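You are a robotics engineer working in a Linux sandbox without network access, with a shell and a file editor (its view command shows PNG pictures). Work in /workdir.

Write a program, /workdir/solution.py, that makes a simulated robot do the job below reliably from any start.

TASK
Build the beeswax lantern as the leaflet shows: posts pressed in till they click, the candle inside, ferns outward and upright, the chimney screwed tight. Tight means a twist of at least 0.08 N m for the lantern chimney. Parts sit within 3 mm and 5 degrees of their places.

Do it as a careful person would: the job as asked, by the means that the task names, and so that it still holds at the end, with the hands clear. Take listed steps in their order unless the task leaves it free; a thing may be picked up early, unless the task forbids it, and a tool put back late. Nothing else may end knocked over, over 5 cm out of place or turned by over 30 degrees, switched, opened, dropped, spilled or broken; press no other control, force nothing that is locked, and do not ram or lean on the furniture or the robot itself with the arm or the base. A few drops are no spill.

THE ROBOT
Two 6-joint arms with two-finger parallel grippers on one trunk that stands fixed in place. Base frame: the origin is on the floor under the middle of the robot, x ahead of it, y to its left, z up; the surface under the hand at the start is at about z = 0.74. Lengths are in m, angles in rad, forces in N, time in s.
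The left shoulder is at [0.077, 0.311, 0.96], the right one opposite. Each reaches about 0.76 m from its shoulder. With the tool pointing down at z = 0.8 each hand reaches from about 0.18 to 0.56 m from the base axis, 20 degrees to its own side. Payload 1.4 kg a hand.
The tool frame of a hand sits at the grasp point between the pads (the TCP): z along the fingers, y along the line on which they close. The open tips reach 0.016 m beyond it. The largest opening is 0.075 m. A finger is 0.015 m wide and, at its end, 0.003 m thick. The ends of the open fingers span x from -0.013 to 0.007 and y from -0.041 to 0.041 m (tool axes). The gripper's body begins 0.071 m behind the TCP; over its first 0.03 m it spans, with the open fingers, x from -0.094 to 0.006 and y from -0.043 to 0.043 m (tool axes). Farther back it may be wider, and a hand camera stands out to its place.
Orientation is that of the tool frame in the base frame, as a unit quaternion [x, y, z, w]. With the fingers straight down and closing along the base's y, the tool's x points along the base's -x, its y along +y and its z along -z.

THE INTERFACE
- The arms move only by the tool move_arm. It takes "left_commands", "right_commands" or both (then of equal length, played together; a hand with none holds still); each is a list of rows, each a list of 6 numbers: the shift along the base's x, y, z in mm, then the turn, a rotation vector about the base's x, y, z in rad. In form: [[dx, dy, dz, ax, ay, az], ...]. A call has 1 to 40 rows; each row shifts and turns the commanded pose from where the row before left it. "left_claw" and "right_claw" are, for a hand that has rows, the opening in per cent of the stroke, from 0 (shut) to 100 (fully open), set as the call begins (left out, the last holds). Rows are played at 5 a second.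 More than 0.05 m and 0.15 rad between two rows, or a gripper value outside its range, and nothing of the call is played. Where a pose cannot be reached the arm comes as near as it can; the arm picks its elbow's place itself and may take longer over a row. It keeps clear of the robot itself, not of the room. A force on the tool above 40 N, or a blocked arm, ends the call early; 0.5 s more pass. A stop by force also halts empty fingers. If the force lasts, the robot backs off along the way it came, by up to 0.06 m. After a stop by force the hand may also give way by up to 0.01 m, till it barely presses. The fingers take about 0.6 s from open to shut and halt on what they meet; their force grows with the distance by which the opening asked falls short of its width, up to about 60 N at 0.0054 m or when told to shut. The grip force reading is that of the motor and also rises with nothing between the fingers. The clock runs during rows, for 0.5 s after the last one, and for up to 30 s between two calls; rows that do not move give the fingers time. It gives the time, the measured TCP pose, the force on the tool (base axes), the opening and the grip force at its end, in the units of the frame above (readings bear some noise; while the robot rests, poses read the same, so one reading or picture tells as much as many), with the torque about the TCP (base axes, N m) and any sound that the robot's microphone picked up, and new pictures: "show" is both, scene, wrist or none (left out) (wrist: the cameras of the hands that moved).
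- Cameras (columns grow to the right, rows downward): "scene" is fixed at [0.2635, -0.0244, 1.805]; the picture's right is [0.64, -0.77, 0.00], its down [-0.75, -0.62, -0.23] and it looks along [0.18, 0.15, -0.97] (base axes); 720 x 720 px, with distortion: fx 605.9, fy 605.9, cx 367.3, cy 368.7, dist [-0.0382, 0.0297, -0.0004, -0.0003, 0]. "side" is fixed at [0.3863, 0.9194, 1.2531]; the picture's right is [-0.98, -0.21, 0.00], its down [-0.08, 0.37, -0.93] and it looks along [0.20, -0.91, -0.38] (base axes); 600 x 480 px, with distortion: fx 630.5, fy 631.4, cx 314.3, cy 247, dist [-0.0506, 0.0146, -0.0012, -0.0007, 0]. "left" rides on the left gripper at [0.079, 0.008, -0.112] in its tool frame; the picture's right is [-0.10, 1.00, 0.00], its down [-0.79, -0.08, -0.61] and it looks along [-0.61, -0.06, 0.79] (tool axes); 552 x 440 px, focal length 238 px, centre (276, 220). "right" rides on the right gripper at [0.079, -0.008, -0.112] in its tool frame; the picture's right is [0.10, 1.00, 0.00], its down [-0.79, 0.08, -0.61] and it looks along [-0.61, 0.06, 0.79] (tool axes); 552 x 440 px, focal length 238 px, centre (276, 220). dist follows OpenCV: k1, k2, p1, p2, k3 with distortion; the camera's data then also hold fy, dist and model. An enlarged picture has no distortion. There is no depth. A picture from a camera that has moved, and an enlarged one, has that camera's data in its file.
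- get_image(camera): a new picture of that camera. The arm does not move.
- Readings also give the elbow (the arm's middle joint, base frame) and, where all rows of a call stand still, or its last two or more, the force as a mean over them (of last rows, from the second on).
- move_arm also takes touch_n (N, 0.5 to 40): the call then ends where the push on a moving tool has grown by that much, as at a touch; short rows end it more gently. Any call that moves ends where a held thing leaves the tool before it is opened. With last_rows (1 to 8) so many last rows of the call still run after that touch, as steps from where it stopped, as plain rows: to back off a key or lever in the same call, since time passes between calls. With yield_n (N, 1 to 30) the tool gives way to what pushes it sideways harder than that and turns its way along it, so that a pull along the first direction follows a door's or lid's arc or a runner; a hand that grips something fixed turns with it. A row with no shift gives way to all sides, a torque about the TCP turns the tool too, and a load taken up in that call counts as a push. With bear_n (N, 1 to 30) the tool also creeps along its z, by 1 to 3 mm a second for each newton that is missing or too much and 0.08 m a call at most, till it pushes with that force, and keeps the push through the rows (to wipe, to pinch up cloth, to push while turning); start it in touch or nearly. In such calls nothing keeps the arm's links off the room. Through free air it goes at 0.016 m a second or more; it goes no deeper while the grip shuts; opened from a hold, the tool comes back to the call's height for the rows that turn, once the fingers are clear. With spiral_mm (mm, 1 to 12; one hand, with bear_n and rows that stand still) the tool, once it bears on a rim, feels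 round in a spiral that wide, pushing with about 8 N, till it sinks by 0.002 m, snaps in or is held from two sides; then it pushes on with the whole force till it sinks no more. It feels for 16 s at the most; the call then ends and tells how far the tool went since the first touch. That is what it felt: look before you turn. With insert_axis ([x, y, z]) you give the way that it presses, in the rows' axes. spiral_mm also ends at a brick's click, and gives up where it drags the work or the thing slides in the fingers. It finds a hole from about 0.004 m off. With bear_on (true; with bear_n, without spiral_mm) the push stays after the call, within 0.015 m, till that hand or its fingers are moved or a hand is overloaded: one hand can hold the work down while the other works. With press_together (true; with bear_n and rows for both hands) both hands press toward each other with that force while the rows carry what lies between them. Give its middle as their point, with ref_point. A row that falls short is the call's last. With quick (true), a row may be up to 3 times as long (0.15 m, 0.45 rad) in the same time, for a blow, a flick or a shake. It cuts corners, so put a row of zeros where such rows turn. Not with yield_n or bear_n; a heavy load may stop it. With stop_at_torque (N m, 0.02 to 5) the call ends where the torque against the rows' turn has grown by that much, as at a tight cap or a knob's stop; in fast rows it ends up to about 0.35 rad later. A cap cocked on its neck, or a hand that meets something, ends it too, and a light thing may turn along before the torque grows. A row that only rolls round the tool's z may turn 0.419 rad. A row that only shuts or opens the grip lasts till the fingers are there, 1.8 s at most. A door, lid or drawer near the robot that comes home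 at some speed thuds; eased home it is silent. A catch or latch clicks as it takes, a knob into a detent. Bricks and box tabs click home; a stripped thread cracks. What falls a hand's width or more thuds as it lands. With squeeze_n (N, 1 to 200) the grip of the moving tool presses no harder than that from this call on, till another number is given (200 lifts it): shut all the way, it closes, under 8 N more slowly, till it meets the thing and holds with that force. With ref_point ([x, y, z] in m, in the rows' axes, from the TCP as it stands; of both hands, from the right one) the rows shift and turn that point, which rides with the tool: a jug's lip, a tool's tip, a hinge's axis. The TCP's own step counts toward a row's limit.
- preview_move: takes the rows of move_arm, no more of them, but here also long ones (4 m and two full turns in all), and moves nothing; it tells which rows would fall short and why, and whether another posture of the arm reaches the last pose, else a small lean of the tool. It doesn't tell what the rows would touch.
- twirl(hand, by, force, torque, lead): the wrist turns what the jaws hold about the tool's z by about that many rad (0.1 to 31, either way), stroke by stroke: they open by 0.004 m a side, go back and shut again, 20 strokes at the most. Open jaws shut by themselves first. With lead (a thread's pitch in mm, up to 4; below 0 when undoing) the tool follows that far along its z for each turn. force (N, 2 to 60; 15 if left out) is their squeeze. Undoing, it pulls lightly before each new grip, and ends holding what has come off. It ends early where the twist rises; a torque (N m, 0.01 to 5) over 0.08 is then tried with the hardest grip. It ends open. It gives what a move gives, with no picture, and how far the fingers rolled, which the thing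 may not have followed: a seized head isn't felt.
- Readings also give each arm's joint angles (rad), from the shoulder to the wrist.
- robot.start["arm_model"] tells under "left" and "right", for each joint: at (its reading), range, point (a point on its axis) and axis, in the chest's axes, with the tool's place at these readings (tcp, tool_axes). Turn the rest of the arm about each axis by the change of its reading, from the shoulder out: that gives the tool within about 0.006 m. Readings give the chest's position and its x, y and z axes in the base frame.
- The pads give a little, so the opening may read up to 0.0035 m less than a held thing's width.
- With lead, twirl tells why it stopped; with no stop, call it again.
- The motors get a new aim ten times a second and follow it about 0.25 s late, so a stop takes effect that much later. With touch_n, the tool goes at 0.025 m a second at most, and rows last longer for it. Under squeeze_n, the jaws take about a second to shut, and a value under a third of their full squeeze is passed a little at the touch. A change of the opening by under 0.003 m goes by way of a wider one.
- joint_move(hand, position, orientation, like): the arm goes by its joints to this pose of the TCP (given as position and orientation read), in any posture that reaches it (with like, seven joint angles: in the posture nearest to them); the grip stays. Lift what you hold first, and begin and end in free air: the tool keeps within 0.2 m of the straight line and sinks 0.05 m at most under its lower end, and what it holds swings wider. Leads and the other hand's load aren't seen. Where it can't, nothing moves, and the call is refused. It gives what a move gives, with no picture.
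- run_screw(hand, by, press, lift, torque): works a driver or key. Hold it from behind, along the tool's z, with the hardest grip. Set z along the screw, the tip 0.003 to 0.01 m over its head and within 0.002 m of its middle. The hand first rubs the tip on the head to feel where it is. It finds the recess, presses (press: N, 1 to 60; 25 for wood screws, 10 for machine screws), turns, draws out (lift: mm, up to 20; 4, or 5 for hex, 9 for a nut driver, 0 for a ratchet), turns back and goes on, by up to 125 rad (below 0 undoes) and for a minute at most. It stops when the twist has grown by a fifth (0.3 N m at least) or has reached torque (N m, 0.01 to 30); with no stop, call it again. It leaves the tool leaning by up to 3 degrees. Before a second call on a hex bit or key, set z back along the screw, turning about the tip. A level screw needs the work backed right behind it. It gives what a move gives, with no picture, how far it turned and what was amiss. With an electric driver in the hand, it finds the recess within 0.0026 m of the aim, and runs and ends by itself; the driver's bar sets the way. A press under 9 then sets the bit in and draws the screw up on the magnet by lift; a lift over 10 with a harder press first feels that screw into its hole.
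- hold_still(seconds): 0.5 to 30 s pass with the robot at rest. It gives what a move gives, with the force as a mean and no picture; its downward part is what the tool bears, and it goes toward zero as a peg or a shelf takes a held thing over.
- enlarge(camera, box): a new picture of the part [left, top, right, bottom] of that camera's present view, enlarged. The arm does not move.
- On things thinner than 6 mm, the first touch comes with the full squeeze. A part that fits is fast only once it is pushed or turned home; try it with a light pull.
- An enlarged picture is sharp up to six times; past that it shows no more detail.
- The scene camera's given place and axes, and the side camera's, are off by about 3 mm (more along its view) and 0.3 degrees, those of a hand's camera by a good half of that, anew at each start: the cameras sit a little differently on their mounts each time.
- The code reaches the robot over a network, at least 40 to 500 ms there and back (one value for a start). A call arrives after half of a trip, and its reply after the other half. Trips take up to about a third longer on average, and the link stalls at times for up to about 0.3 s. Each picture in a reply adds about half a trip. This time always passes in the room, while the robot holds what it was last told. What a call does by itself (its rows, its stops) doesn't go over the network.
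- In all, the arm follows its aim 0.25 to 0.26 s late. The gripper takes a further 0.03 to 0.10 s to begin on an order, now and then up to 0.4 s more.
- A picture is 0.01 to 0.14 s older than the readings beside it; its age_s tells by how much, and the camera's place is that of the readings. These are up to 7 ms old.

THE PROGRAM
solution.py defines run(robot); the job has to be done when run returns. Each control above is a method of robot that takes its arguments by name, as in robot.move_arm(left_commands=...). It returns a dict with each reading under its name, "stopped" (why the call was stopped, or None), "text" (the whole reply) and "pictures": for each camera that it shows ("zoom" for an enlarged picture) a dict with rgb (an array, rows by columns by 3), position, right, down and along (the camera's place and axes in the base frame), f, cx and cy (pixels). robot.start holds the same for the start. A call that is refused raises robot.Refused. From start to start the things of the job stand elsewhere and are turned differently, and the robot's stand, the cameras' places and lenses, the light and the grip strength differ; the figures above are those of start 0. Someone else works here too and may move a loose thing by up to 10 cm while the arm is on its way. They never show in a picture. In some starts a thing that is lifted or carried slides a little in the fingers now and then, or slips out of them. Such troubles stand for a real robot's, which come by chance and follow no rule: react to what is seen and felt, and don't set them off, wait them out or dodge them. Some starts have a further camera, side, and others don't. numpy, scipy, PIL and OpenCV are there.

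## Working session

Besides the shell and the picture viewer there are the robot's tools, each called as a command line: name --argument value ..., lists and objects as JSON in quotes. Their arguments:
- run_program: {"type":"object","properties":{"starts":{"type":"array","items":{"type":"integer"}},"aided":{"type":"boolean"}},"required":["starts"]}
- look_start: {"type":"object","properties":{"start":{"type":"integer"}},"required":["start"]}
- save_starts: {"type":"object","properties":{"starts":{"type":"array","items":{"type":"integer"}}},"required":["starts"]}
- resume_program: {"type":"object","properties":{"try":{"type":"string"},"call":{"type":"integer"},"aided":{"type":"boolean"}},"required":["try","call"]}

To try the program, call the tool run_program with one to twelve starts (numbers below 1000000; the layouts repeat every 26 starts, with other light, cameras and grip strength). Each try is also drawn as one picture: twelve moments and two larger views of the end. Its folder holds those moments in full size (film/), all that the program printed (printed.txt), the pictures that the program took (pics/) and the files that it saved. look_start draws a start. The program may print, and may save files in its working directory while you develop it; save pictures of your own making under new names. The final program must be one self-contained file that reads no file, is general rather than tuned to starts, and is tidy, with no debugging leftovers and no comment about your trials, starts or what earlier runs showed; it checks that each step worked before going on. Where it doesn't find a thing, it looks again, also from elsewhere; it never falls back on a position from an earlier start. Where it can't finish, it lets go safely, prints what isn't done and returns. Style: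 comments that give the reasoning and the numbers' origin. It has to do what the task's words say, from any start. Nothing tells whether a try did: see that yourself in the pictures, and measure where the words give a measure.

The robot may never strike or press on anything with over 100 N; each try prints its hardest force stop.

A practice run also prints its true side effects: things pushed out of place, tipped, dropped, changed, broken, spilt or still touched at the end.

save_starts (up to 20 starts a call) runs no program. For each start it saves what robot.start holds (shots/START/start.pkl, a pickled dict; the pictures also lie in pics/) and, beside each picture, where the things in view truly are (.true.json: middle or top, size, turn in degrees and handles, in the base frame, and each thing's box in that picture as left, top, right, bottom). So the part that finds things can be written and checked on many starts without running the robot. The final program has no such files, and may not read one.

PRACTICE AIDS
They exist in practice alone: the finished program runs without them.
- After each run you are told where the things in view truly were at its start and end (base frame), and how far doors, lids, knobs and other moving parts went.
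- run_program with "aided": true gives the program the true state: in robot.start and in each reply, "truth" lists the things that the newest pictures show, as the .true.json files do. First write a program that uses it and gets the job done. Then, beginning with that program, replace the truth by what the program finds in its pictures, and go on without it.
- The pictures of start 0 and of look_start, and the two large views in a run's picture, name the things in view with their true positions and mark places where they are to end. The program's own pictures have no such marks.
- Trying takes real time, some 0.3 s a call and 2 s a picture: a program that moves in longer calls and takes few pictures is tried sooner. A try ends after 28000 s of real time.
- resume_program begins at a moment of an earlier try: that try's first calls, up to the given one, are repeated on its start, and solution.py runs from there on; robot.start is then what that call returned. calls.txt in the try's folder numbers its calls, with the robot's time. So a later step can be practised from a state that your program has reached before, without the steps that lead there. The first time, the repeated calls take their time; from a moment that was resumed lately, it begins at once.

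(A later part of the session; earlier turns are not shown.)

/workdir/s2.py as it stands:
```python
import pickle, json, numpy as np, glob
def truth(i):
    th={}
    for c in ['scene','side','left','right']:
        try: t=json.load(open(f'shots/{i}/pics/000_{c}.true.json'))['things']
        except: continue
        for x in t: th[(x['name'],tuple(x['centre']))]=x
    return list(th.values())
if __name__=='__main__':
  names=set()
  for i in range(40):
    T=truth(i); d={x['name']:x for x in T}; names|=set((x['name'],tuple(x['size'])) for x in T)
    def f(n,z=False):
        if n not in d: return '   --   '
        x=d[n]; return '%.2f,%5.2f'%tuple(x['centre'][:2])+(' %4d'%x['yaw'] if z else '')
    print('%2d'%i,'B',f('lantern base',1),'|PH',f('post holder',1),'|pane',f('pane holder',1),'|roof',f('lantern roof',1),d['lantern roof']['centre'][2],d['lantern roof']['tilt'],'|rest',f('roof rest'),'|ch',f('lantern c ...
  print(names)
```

View /workdir/v/a.png

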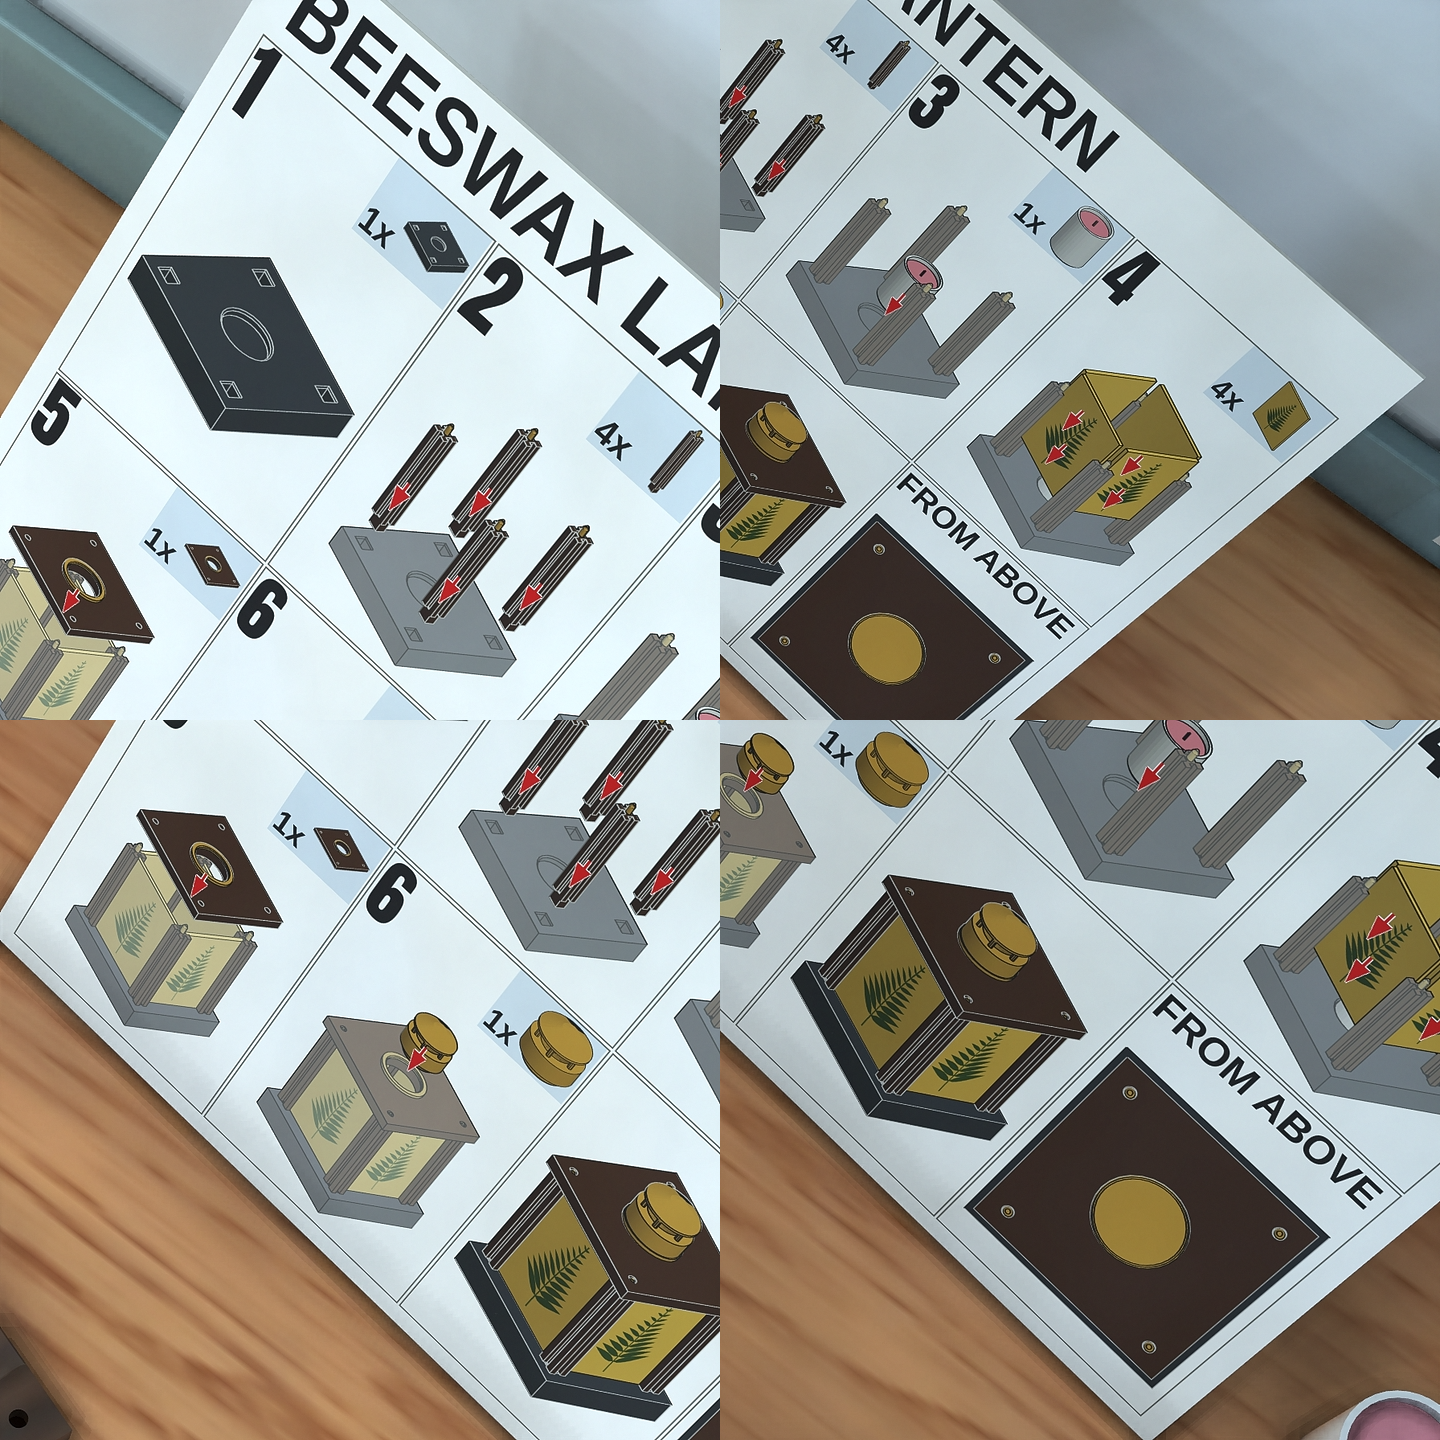

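View /workdir/v/b.png

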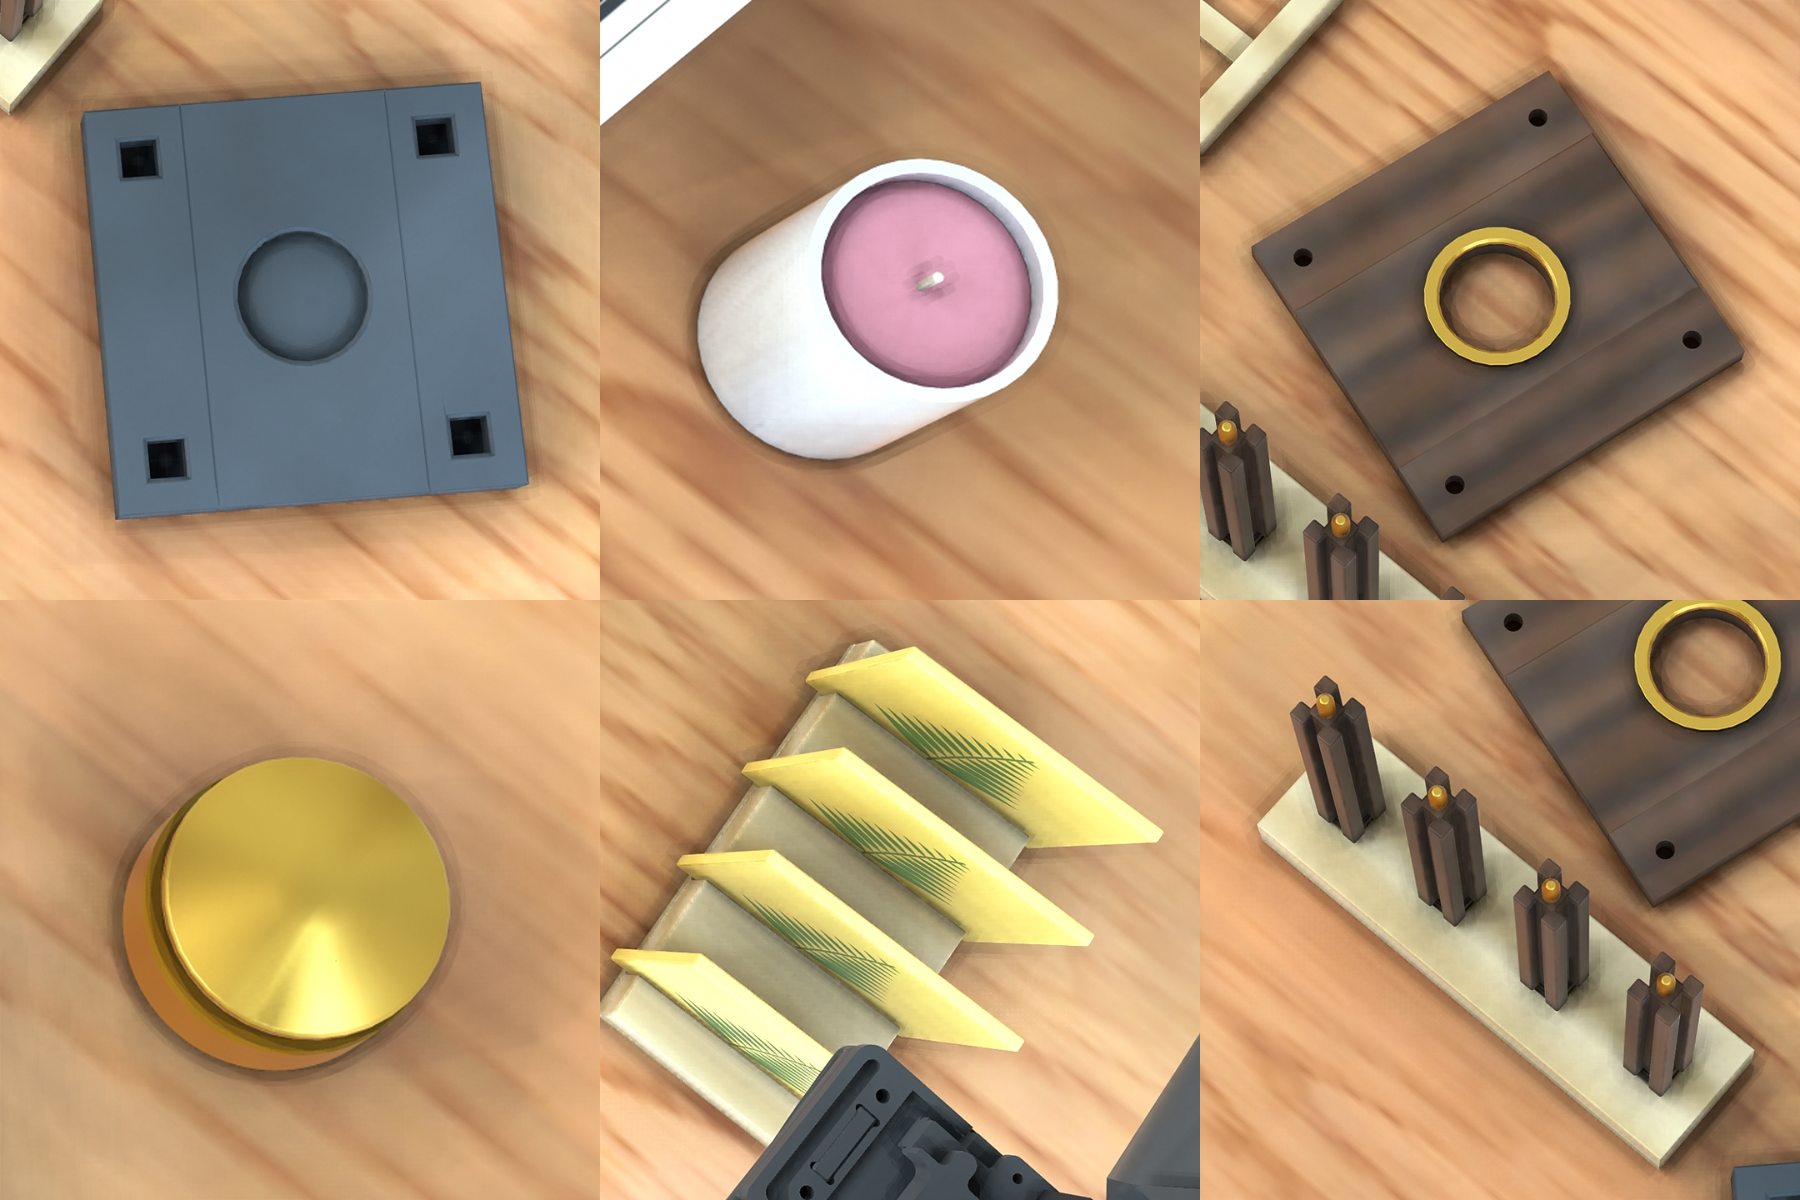

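View /workdir/v/c.png

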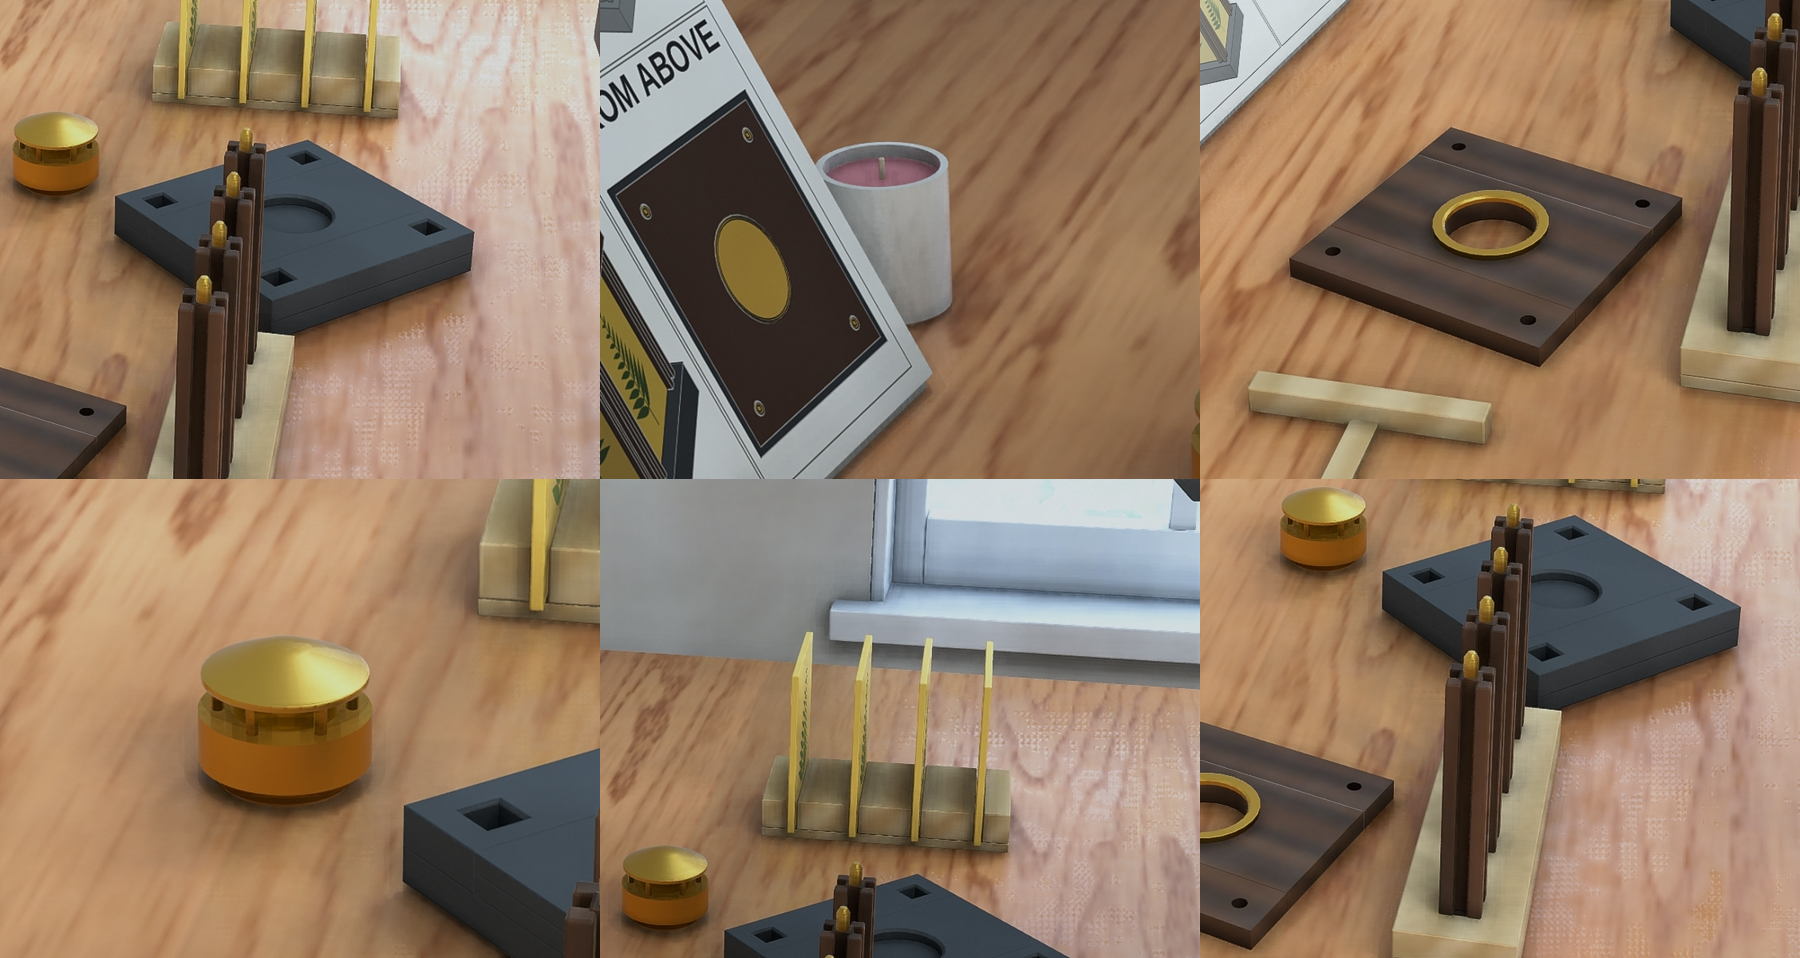

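```bash
mkdir -p /workdir/src; cd /workdir
cat > k0.py <<'E'
import pickle, numpy as np
from scipy.spatial.transform import Rotation as Ro
np.set_printoptions(precision=4,suppress=True,linewidth=150)
for st in (0,1,2):
  s=pickle.load(open(f'shots/{st}/start.pkl','rb'))
  for h in ('left','right'):
    m=s['arm_model'][h]
    idx=[0,1,3,4,5,6]
    P=np.array(m['point'])[idx];A=np.array(m['axis'])[idx];at=np.array(m['at'])[idx]
    # go to canonical config
    q=np.array([0,0,np.pi/2,np.pi/2,np.pi/2,0])
    T=np.eye(4);out=[]
    for p,a,d in zip(P,A,q-at):
        out.append((T[:3,:3]@p+T[:3,3],T[:3,:3]@a))
        R=Ro.from_rotvec(a/np.linalg.norm(a)*d).as_matrix();M=np.eye(4);M[:3,:3]=R;M[:3,3]=p-R@p;T=T@M
    print(st,h)
    if st==0:
      for o in out: print('  ',o[0],o[1])
    print('  tcp',T[:3,:3]@m['tcp']+T[:3,3],(T[:3,:3]@np.array(m['tool_axes']).T).T.ravel())
    print('  ',np.array(m['tcp'])+s['chest position']-s[h+'_position'], at-np.array(s[h+'_joint angles'])[idx])
E
python3 k0.py; python3 -c "
import s2
for i in range(40):
    for x in s2.truth(i):
        if x['name']=='leaflet': print(i,x)
"
```

```text
0 left
   [ 0.06    0.3    -0.0409] [ 0.  0. -1.]
   [0.0799 0.3    0.    ] [-0.  1.  0.]
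   [0.08  0.3   0.264] [-0.  1. -0.]
   [0.325 0.3   0.324] [-0.  1. -0.]
   [0.3645 0.3    0.25  ] [ 1.     -0.0001  0.    ]
   [0.325  0.3    0.2147] [0.0001 0.     1.    ]
  tcp [0.281  0.3    0.0837] [-1.      0.      0.      0.      1.     -0.     -0.0001 -0.     -1.    ]
   [-0.      0.0001 -0.0003] [-0.0008  0.0003  0.0006  0.0005  0.     -0.0004]
0 right
   [ 0.06   -0.3    -0.0409] [0. 0. 1.]
   [ 0.08 -0.3   0.  ] [0.0001 1.     0.    ]
   [ 0.08  -0.3    0.264] [ 0.0001  1.     -0.    ]
   [ 0.3249 -0.3     0.324 ] [0.0001 1.     0.    ]
   [ 0.3645 -0.3001  0.25  ] [-1.      0.0001 -0.0001]
   [ 0.325  -0.3001  0.2147] [ 0.0001 -0.     -1.    ]
  tcp [ 0.2809 -0.3001  0.0837] [-1.      0.0001 -0.      0.0001  1.     -0.0001  0.0001 -0.     -1.    ]
   [ 0.0001  0.0003 -0.0001] [-0.0007 -0.0001 -0.0003  0.0001 -0.0007  0.001 ]
1 left
  tcp [0.281  0.3    0.0837] [-1.      0.     -0.     -0.      1.     -0.      0.     -0.0001 -1.    ]
   [-0.0001 -0.0001 -0.0001] [ 0.0008 -0.0001  0.0007 -0.0001 -0.001   0.0006]
1 right
  tcp [ 0.2811 -0.3     0.0837] [-1.      0.0001  0.0001  0.0001  1.      0.0001 -0.0001  0.0001 -1.    ]
   [ 0.0002 -0.0003 -0.    ] [-0.001  -0.0002  0.0004  0.0001 -0.0001  0.0003]
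2 left
  tcp [0.281  0.3    0.0837] [-1.     -0.0001  0.     -0.0001  1.     -0.     -0.     -0.     -1.    ]
   [0.     0.0004 0.0001] [ 0.0001 -0.0013  0.0002 -0.0002  0.0009  0.0003]
2 right
  tcp [ 0.281  -0.3     0.0836] [-1.     -0.      0.     -0.0001  1.     -0.      0.     -0.     -1.    ]
   [0.0001 0.0002 0.0001] [ 0.001   0.0004 -0.0002 -0.0009 -0.0003 -0.0002]
7 {'name': 'leaflet', 'centre': [0.686, -0.08, 0.873], 'size': [0.42, 0.193, 0.265], 'yaw': -99.0, 'tilt': 0, 'foot_top_z': [0.74, 1.005], 'box': [318, 285, 543, 440]}
33 {'name': 'leaflet', 'centre': [0.686, -0.08, 0.873], 'size': [0.42, 0.193, 0.265], 'yaw': -99.0, 'tilt': 0, 'foot_top_z': [0.74, 1.005], 'box': [319, 286, 546, 440]}
```

```bash
cd /workdir; cat > dev.py <<'E'
"""Development helpers (never part of the final program)."""
import pickle, json, glob, os, time
import numpy as np, cv2
from scipy.spatial.transform import Rotation as Ro
np.set_printoptions(precision=4,suppress=True,linewidth=170)
class Log:
    """Wraps the robot and keeps every call with its reply."""
    def __init__(s,robot):
        s.r=robot; s.start=robot.start; s.Refused=robot.Refused; s.n=0; s.f=open('log.pkl','wb'); s.tag=''
        s.dump('start',{},robot.start)
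    def dump(s,name,kw,r):
        q={k:v for k,v in r.items() if k!='pictures'}
        q['pictures']={c:{k:v for k,v in p.items() if k!='rgb'} for c,p in r.get('pictures',{}).items()}
        pickle.dump((s.n,name,kw,q,s.tag),s.f); s.f.flush()
    def __getattr__(s,name):
        def call(**kw):
            r=getattr(s.r,name)(**kw); s.n+=1; s.dump(name,kw,r); return r
        return call
def load(run):
    out=[]
    with open(f'{run}/log.pkl','rb') as f:
        while True:
            try: out.append(pickle.load(f))
            except EOFError: break
    return out
def pic(path):
    path=path.replace('.png','')
    p=json.load(open(path+'.json'))
    for k in('position','right','down','along','dist'):
        if k in p: p[k]=np.array(p[k])
    p['rgb']=cv2.imread(path+'.png')[:,:,::-1].copy()
    return p
def sheet(ims,path,cols=3,w=None):
    ims=[cv2.imread(i) if isinstance(i,str) else i for i in ims]
    if w: ims=[cv2.resize(i,(w,int(round(i.shape[0]*w/i.shape[1]))),interpolation=cv2.INTER_AREA) for i in ims]
    H=max(i.shape[0] for i in ims);W=max(i.shape[1] for i in ims)
    rows=(len(ims)+cols-1)//cols
    o=np.zeros((H*rows,W*cols,3),np.uint8)
    for k,i in enumerate(ims): o[k//cols*H:k//cols*H+i.shape[0],k%cols*W:k%cols*W+i.shape[1]]=i
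    cv2.imwrite(path,o)
E
cat > kin.py <<'E'
import numpy as np
from scipy.spatial.transform import Rotation as Ro
SIDE={'left':1.0,'right':-1.0}
UP,FORE,FA=0.264,np.hypot(0.245,0.06),np.arctan2(0.06,0.245)
LO=np.array([-2.583,-1.536,0.035,-1.536,0.035,-2.059]);HI=np.array([3.019,2.059,3.054,1.536,3.107,2.059])
R0=np.diag([-1.,1,-1])
def rx(a): return Ro.from_rotvec([a,0,0]).as_matrix()
def ry(a): return Ro.from_rotvec([0,a,0]).as_matrix()
def rz(a): return Ro.from_rotvec([0,0,a]).as_matrix()
def pose(R,p):
    T=np.eye(4);T[:3,:3]=R;T[:3,3]=p;return T
def fk(h,q):
    s=SIDE[h]
    A=rz(-s*q[0]);p=np.array([0.06,0.3*s,0.96])+A@[0.02,0,0]
    A=A@ry(q[1]);p=p+A@[0,0,UP]
    A=A@ry(q[2]-np.pi/2);p=p+A@[0.245,0,0.06]
    A=A@ry(q[3]-np.pi/2);p=p+A@[0,0,-0.074]
    A=A@rx(s*(q[4]-np.pi/2))@rz(s*q[5])@R0
    return pose(A,p+A@[0.044,0,0.1663])
def ik(h,T):
    s=SIDE[h];R=T[:3,:3]
    w=T[:3,3]-R@[0.044,0,0.1663]-[0.06,0.3*s,0.96]
    a=np.arctan2(w[1],w[0]);M=rz(-a)@R@R0
    pit=np.arctan2(M[0,2],M[2,2]);b=-np.arcsin(np.clip(M[1,2],-1,1));c=np.arctan2(M[1,0],M[1,1])
    r=np.hypot(w[0],w[1])-0.02+0.074*np.sin(pit);z=w[2]+0.074*np.cos(pit)
    d=np.hypot(r,z);ce=(d*d-UP*UP-FORE*FORE)/(2*UP*FORE)
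    e=np.arccos(np.clip(ce,-1,1))
    q2=np.arctan2(r,z)-np.arctan2(FORE*np.sin(e),UP+FORE*np.cos(e));q3=e+FA
    q=np.array([-s*a,q2,q3,pit-q2-q3+np.pi,s*b+np.pi/2,s*c])
    return q,UP+FORE-d
def tool(yaw,tilt):
    """tool that heads toward `yaw`, tilted forward from straight down"""
    return rz(yaw)@ry(-tilt)@R0
def read(r,h): return pose(Ro.from_quat(r[h+'_orientation']).as_matrix(),r[h+'_position'])
def joints(r,h): return np.array(r[h+'_joint angles'])[[0,1,3,4,5,6]]
if __name__=='__main__':
    import pickle
    np.set_printoptions(precision=4,suppress=True,linewidth=150)
    for st in (0,1):
        s=pickle.load(open(f'shots/{st}/start.pkl','rb'))
        for h in SIDE:
            q=joints(s,h);print(abs(fk(h,q)-read(s,h)).max(),ik(h,read(s,h))[0]-q)
    print('radial range for tilt (rows) and TCP height (cols), 0.05 rad margin, 10mm slack')
    for yaw in (0,45,90):
      print('yaw off radial',yaw)
      for t in (0,15,30,45,60,75):
        o=[]
        for z in (0.75,0.8,0.87,0.92,0.98,1.03):
            ok=[]
            for r in np.arange(0.1,0.8,0.005):
                q,sl=ik('left',pose(tool(np.radians(yaw),np.radians(t)),[0.06+r,0.3,z]))
                if sl>0.005 and (q>LO+.05).all() and (q<HI-.05).all(): ok.append(r)
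            o.append('%.2f-%.3f'%(min(ok),max(ok)) if ok else '    -     ')
        print(t,o)
E
python3 kin.py
```

```text
0.0009619621407571674 [-0.0005 -0.0003  0.0009 -0.0002 -0.0002  0.0004]
0.0023193738013909514 [-0.0022 -0.0019  0.0023 -0.0018 -0.0019 -0.0002]
0.0022095265206352683 [ 0.0006  0.0012 -0.0011  0.0016 -0.0024  0.0006]
0.0019928467727599827 [-0.0014 -0.0014  0.0017 -0.0005 -0.0002  0.0006]
radial range for tilt (rows) and TCP height (cols), 0.05 rad margin, 10mm slack
yaw off radial 0
0 ['0.10-0.485', '0.10-0.480', '0.10-0.460', '0.10-0.430', '0.10-0.365', '    -     ']
15 ['0.14-0.545', '0.10-0.540', '0.10-0.525', '0.10-0.505', '0.10-0.475', '0.12-0.425']
30 ['0.20-0.610', '0.17-0.605', '0.10-0.590', '0.10-0.575', '0.10-0.545', '0.10-0.515']
45 ['0.26-0.665', '0.25-0.665', '0.14-0.655', '0.11-0.640', '0.10-0.615', '0.10-0.590']
60 ['0.34-0.710', '0.31-0.715', '0.28-0.710', '0.18-0.700', '0.15-0.685', '0.13-0.660']
75 ['0.48-0.740', '0.44-0.745', '0.34-0.750', '0.32-0.745', '0.21-0.735', '0.18-0.720']
yaw off radial 45
0 ['0.10-0.495', '0.10-0.490', '0.10-0.475', '0.10-0.445', '0.10-0.380', '    -     ']
15 ['0.13-0.540', '0.10-0.535', '0.10-0.520', '0.10-0.500', '0.10-0.460', '0.15-0.400']
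30 ['0.17-0.585', '0.13-0.580', '0.10-0.565', '0.10-0.545', '0.10-0.520', '0.14-0.485']
45 ['0.19-0.625', '0.16-0.625', '0.10-0.610', '0.11-0.595', '0.13-0.570', '0.16-0.540']
60 ['0.14-0.660', '0.14-0.660', '0.14-0.655', '0.14-0.645', '0.16-0.625', '0.18-0.600']
75 ['0.19-0.685', '0.19-0.690', '0.19-0.690', '0.19-0.685', '0.19-0.675', '0.21-0.655']
yaw off radial 90
0 ['0.11-0.525', '0.10-0.520', '0.10-0.505', '0.10-0.475', '0.12-0.410', '    -     ']
15 ['0.12-0.525', '0.10-0.520', '0.10-0.505', '0.10-0.470', '0.14-0.400', '    -     ']
30 ['0.12-0.520', '0.12-0.515', '0.12-0.495', '0.12-0.460', '0.19-0.375', '    -     ']
45 ['0.27-0.510', '0.27-0.505', '0.27-0.475', '0.27-0.430', '    -     ', '    -     ']
60 ['    -     ', '    -     ', '    -     ', '    -     ', '    -     ', '    -     ']
75 ['    -     ', '    -     ', '    -     ', '    -     ', '    -     ', '    -     ']
```

```bash
cd /workdir; cat > exp.py <<'E'
import numpy as np
from kin import *
from dev import *
def proj(p, X):
    d=np.array(X)-p['position']; z=d@p['along']
    return np.stack([p['cx']+p['f']*(d@p['right'])/z, p['cy']+p['f']*(d@p['down'])/z],-1)
class X:
    def __init__(s,robot):
        s.r=Log(robot); s.last=robot.start; s.cmd={h:read(robot.start,h) for h in SIDE}
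    def go(s,h,T,step=0.025,astep=0.1,claw=None,still=1,**kw):
        C=s.cmd[h]; d=T[:3,3]-C[:3,3]; w=Ro.from_matrix(T[:3,:3]@C[:3,:3].T).as_rotvec()
        n=int(max(1,np.ceil(np.linalg.norm(d)/step),np.ceil(np.linalg.norm(w)/astep)))
        rows=[[*(d/n*1000).tolist(),*(w/n).tolist()]]*n+[[0]*6]*still
        a={h+'_commands':rows}
        if claw is not None: a[h+'_claw']=claw
        s.last=s.r.move_arm(**a,**kw); s.cmd[h]=T.copy(); s.rep(h); return s.last
    def rep(s,h):
        M=read(s.last,h);C=s.cmd[h]
        ex=[l for l in s.last['text'].split('\n') if not any(l.startswith(k) for k in('left_','right_','chest','t:','left joints','right joints'))]
        print(s.r.n,s.last['t'],h,'pos',M[:3,3],'err',((M[:3,3]-C[:3,3])*1000).round(1),np.degrees(Ro.from_matrix(M[:3,:3]@C[:3,:3].T).as_rotvec()).round(1),'F',s.last[h+'_wrist_force'],'T',s.last[h+'_torque'],'w',s.last[h+'_gripper_width'],s.last[h+'_grip_force'],s.last['stopped'] or '',ex or '')
    def zoom(s,cam,u,hw,size=None):
        W,H={'scene':(720,720),'side':(600,480)}.get(cam,(552,440)); hh=hw*H/W
        u=[np.clip(u[0],hw,W-hw),np.clip(u[1],hh,H-hh)]
        return s.r.enlarge(camera=cam,box=[int(u[0]-hw),int(u[1]-hh),int(u[0]+hw),int(u[1]+hh)])['pictures']['zoom']
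def rad(a): return np.radians(a)
E
cat > solution.py <<'E'
import sys; sys.path.insert(0,'/workdir')
from exp import *
def run(robot):
    x=X(robot); r=x.r; side=robot.start['pictures']['side']
    P=np.array([0.42,0.42,0.95])
    def view(name):
        c=x.cmd['left']; cen=c[:3,3]+c[:3,:3]@[-0.01,0,-0.07]
        x.zoom('side',proj(side,cen),200); print(name,r.n)
        x.zoom('side',proj(side,c[:3,3]+c[:3,:3]@[-0.02,0,-0.03]),90)
    v=P+[0,0,0.05]-side['position']; v/=np.linalg.norm(v)
    y=-v; xx=np.cross(y,[0,0,-1]); xx/=np.linalg.norm(xx); R=np.column_stack([xx,y,np.cross(xx,y)])
    x.go('left',pose(R,P)); view('along y')
    x.go('left',pose(R@rz(-np.pi/2),P)); view('along x open')
    x.go('left',x.cmd['left'],claw=0,still=5); view('along x shut')
    r.get_image(camera='left'); x.zoom('left',(276,240),100)
    x.go('left',x.cmd['left'],claw=24,still=5); x.zoom('left',(276,240),100)
    x.go('left',x.cmd['left'],claw=100,still=5); r.get_image(camera='left')
    x.go('left',pose(tool(0,0),[0.3,0.42,0.97]))
    print('--- servo')
    h='right'
    T=pose(tool(rad(30),rad(15)),[0.40,-0.08,0.90]); x.go(h,T)
    for k in range(2): x.go(h,T,still=3)
    for ax in range(3):
        for k in (1,1,1,1,1,1,-1,-1,-1,-1,-1,-1,-1,-1):
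            T=T.copy(); T[ax,3]+=k*0.001; x.go(h,T,still=0)
    print('--- views')
    B=np.array([0.443,-0.037,0.766])
    for yaw,t,z,off in [(30,15,0.9,-0.03),(44,0,0.87,0),(-46,20,0.87,0),(44,35,0.87,0),(90,10,0.9,0),(0,30,0.84,-0.05)]:
        p=B+rz(rad(yaw))@[off,0,0]; p[2]=z
        x.go(h,pose(tool(rad(yaw),rad(t)),p),show='wrist')
        x.zoom(h,proj(x.last['pictures'][h],B),130)
E
```

```text
(no output)
```

run_program --starts '[0]'

```text
start 0: the program ran to its end; ended at 80 s after 73 calls; force stops 0; side effects: none; picture: runs/005_start0/film.png
truly, at the start (base frame, m): lantern base middle [0.443, -0.037, 0.753], turned 44.0 degrees; votive candle middle [0.748, -0.224, 0.765], turned -90.0 degrees; beeswax pane middle [0.412, -0.276, 0.8], turned -88.0 degrees; beeswax pane middle [0.452, -0.274, 0.8], turned -88.0 degrees; beeswax pane middle [0.492, -0.273, 0.8], turned -88.0 degrees; beeswax pane middle [0.532, -0.272, 0.8], turned -88.0 degrees; lantern roof middle [0.587, 0.19, 0.746], turned 162.0 degrees; lantern post middle [0.457, 0.25, 0.814], turned -90.0 degrees; lantern post middle [0.457, 0.202, 0.814], turned -90.0 degrees; lantern post middle [0.457, 0.154, 0.814], turned -90.0 degrees; lantern post middle [0.456, 0.106, 0.814], turned -90.0 degrees; lantern chimney middle [0.589, -0.1, 0.762], turned -167.0 degrees; pane holder middle [0.472, -0.274, 0.753], turned -88.0 degrees; post holder middle [0.457, 0.178, 0.75], turned -90.0 degrees; roof rest middle [0.603, 0.355, 0.746], turned -90.0 degrees
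truly, at the end (base frame, m): lantern base middle [0.443, -0.037, 0.753], turned 44.0 degrees; votive candle middle [0.748, -0.224, 0.765], turned -90.0 degrees; beeswax pane middle [0.412, -0.276, 0.8], turned -88.0 degrees; beeswax pane middle [0.452, -0.274, 0.8], turned -88.0 degrees; beeswax pane middle [0.492, -0.273, 0.8], turned -88.0 degrees; beeswax pane middle [0.532, -0.272, 0.8], turned -88.0 degrees; lantern roof middle [0.587, 0.19, 0.746], turned 162.0 degrees; lantern post middle [0.457, 0.25, 0.814], turned -90.0 degrees; lantern post middle [0.457, 0.202, 0.814], turned -90.0 degrees; lantern post middle [0.457, 0.154, 0.814], turned -90.0 degrees; lantern post middle [0.456, 0.106, 0.814], turned -90.0 degrees; lantern chimney middle [0.589, -0.1, 0.762], turned -167.0 degrees; post holder middle [0.457, 0.178, 0.75], turned -90.0 degrees; pane holder middle [0.472, -0.274, 0.753], turned -88.0 degrees; roof rest middle [0.603, 0.355, 0.746], turned -90.0 degrees; leaflet middle [0.836, 0.035, 0.873], turned -97.0 degrees
.02, -0.04] w 0.075 0.0  
50 50.6 right pos [ 0.3981 -0.0813  0.8982] err [ 0.1  0.7 -4.8] [-0.4  0.3 -0.1] F [2.0, 1.5, -0.8] T [-0.01, -0.04, -0.01] w 0.075 0.1  
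51 51.4 right pos [ 0.3976 -0.0816  0.8994] err [-0.4  0.4 -4.6] [-0.4  0.4 -0.1] F [1.1, 0.3, -0.5] T [0.0, -0.03, -0.06] w 0.075 0.1  
52 52.3 right pos [ 0.3972 -0.0818  0.8994] err [-0.8  0.2 -5.6] [-0.6  0.5 -0.1] F [-1.1, -0.7, -1.8] T [0.01, -0.02, -0.04] w 0.075 0.1  
53 53.1 right pos [ 0.3963 -0.0824  0.8993] err [-1.7 -0.4 -6.7] [-0.6  0.7 -0.1] F [0.5, 0.0, -1.1] T [0.0, -0.02, -0.03] w 0.075 0.1  
54 53.9 right pos [ 0.3964 -0.0824  0.8992] err [-1.6 -0.4 -5.8] [-0.6  0.7 -0.1] F [0.1, 0.4, -0.7] T [-0.02, -0.03, -0.04] w 0.075 0.2  
55 54.8 right pos [ 0.3964 -0.0824  0.8993] err [-1.6 -0.4 -4.7] [-0.6  0.7 -0.1] F [0.9, 0.0, -0.1] T [-0.02, -0.03, -0.02] w 0.075 0.0  
56 55.6 right pos [ 0.3965 -0.0823  0.8992] err [-1.5 -0.3 -3.8] [-0.6  0.6 -0.1] F [0.4, 1.0, 0.1] T [-0.01, 0.01, -0.03] w 0.075 0.1  
57 56.5 right pos [ 0.3972 -0.082   0.8991] err [-0.8  0.  -2.9] [-0.4  0.4 -0.1] F [2.8, 1.7, -0.1] T [0.0, -0.02, -0.06] w 0.075 0.0  
58 57.3 right pos [ 0.3977 -0.0819  0.8991] err [-0.3  0.1 -1.9] [-0.4  0.4 -0.1] F [4.5, 3.3, 0.5] T [0.0, 0.04, -0.03] w 0.075 0.0  
59 58.2 right pos [ 0.398  -0.0817  0.8984] err [ 0.   0.3 -1.6] [-0.4  0.4 -0.1] F [0.9, 0.7, 0.5] T [-0.03, 0.02, 0.0] w 0.075 0.1  
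60 59.0 right pos [ 0.3984 -0.081   0.8984] err [ 0.4  1.  -0.6] [-0.4  0.2 -0.1] F [1.2, 0.8, 0.9] T [0.0, 0.06, -0.01] w 0.075 0.1  
61 59.9 right pos [ 0.3985 -0.0811  0.8977] err [ 0.5  0.9 -0.3] [-0.2  0.1 -0.1] F [0.9, 1.3, 1.3] T [-0.05, 0.02, 0.02] w 0.075 0.1  
--- views
62 61.1 right pos [ 0.4173 -0.0531  0.9019] err [ 0.3 -1.1  1.9] [ 0.3 -0.3  0.1] F [-3.1, -2.3, -0.4] T [0.0, -0.01, 0.02] w 0.075 0.0  
64 63.0 right pos [ 0.4446 -0.037   0.8732] err [1.6 0.  3.2] [ 0.  -0.7 -0.3] F [-3.9, -4.2, -0.6] T [0.02, 0.02, 0.02] w 0.075 0.2  
66 67.5 right pos [ 0.444  -0.0383  0.8642] err [ 1.  -1.3 -5.8] [-0.2  0.7 -0.2] F [3.5, 2.6, -0.1] T [-0.01, 0.02, 0.01] w 0.075 0.1  
68 71.9 right pos [ 0.4424 -0.0355  0.8651] err [-0.6  1.5 -4.9] [-0.5  0.4 -0.4] F [2.2, 2.4, 0.0] T [-0.07, 0.04, -0.06] w 0.075 0.1  
70 75.0 right pos [ 0.4438 -0.0364  0.9034] err [0.8 0.6 3.4] [ 0.7 -0.5 -0.4] F [-2.1, -1.6, -0.6] T [0.06, 0.01, -0.01] w 0.075 0.0  
72 79.5 right pos [ 0.3933 -0.0383  0.8351] err [ 0.3 -1.3 -4.9] [-0.4  0.8  0.1] F [1.8, 1.6, -0.6] T [0.0, -0.01, 0.0] w 0.075 0.1
```

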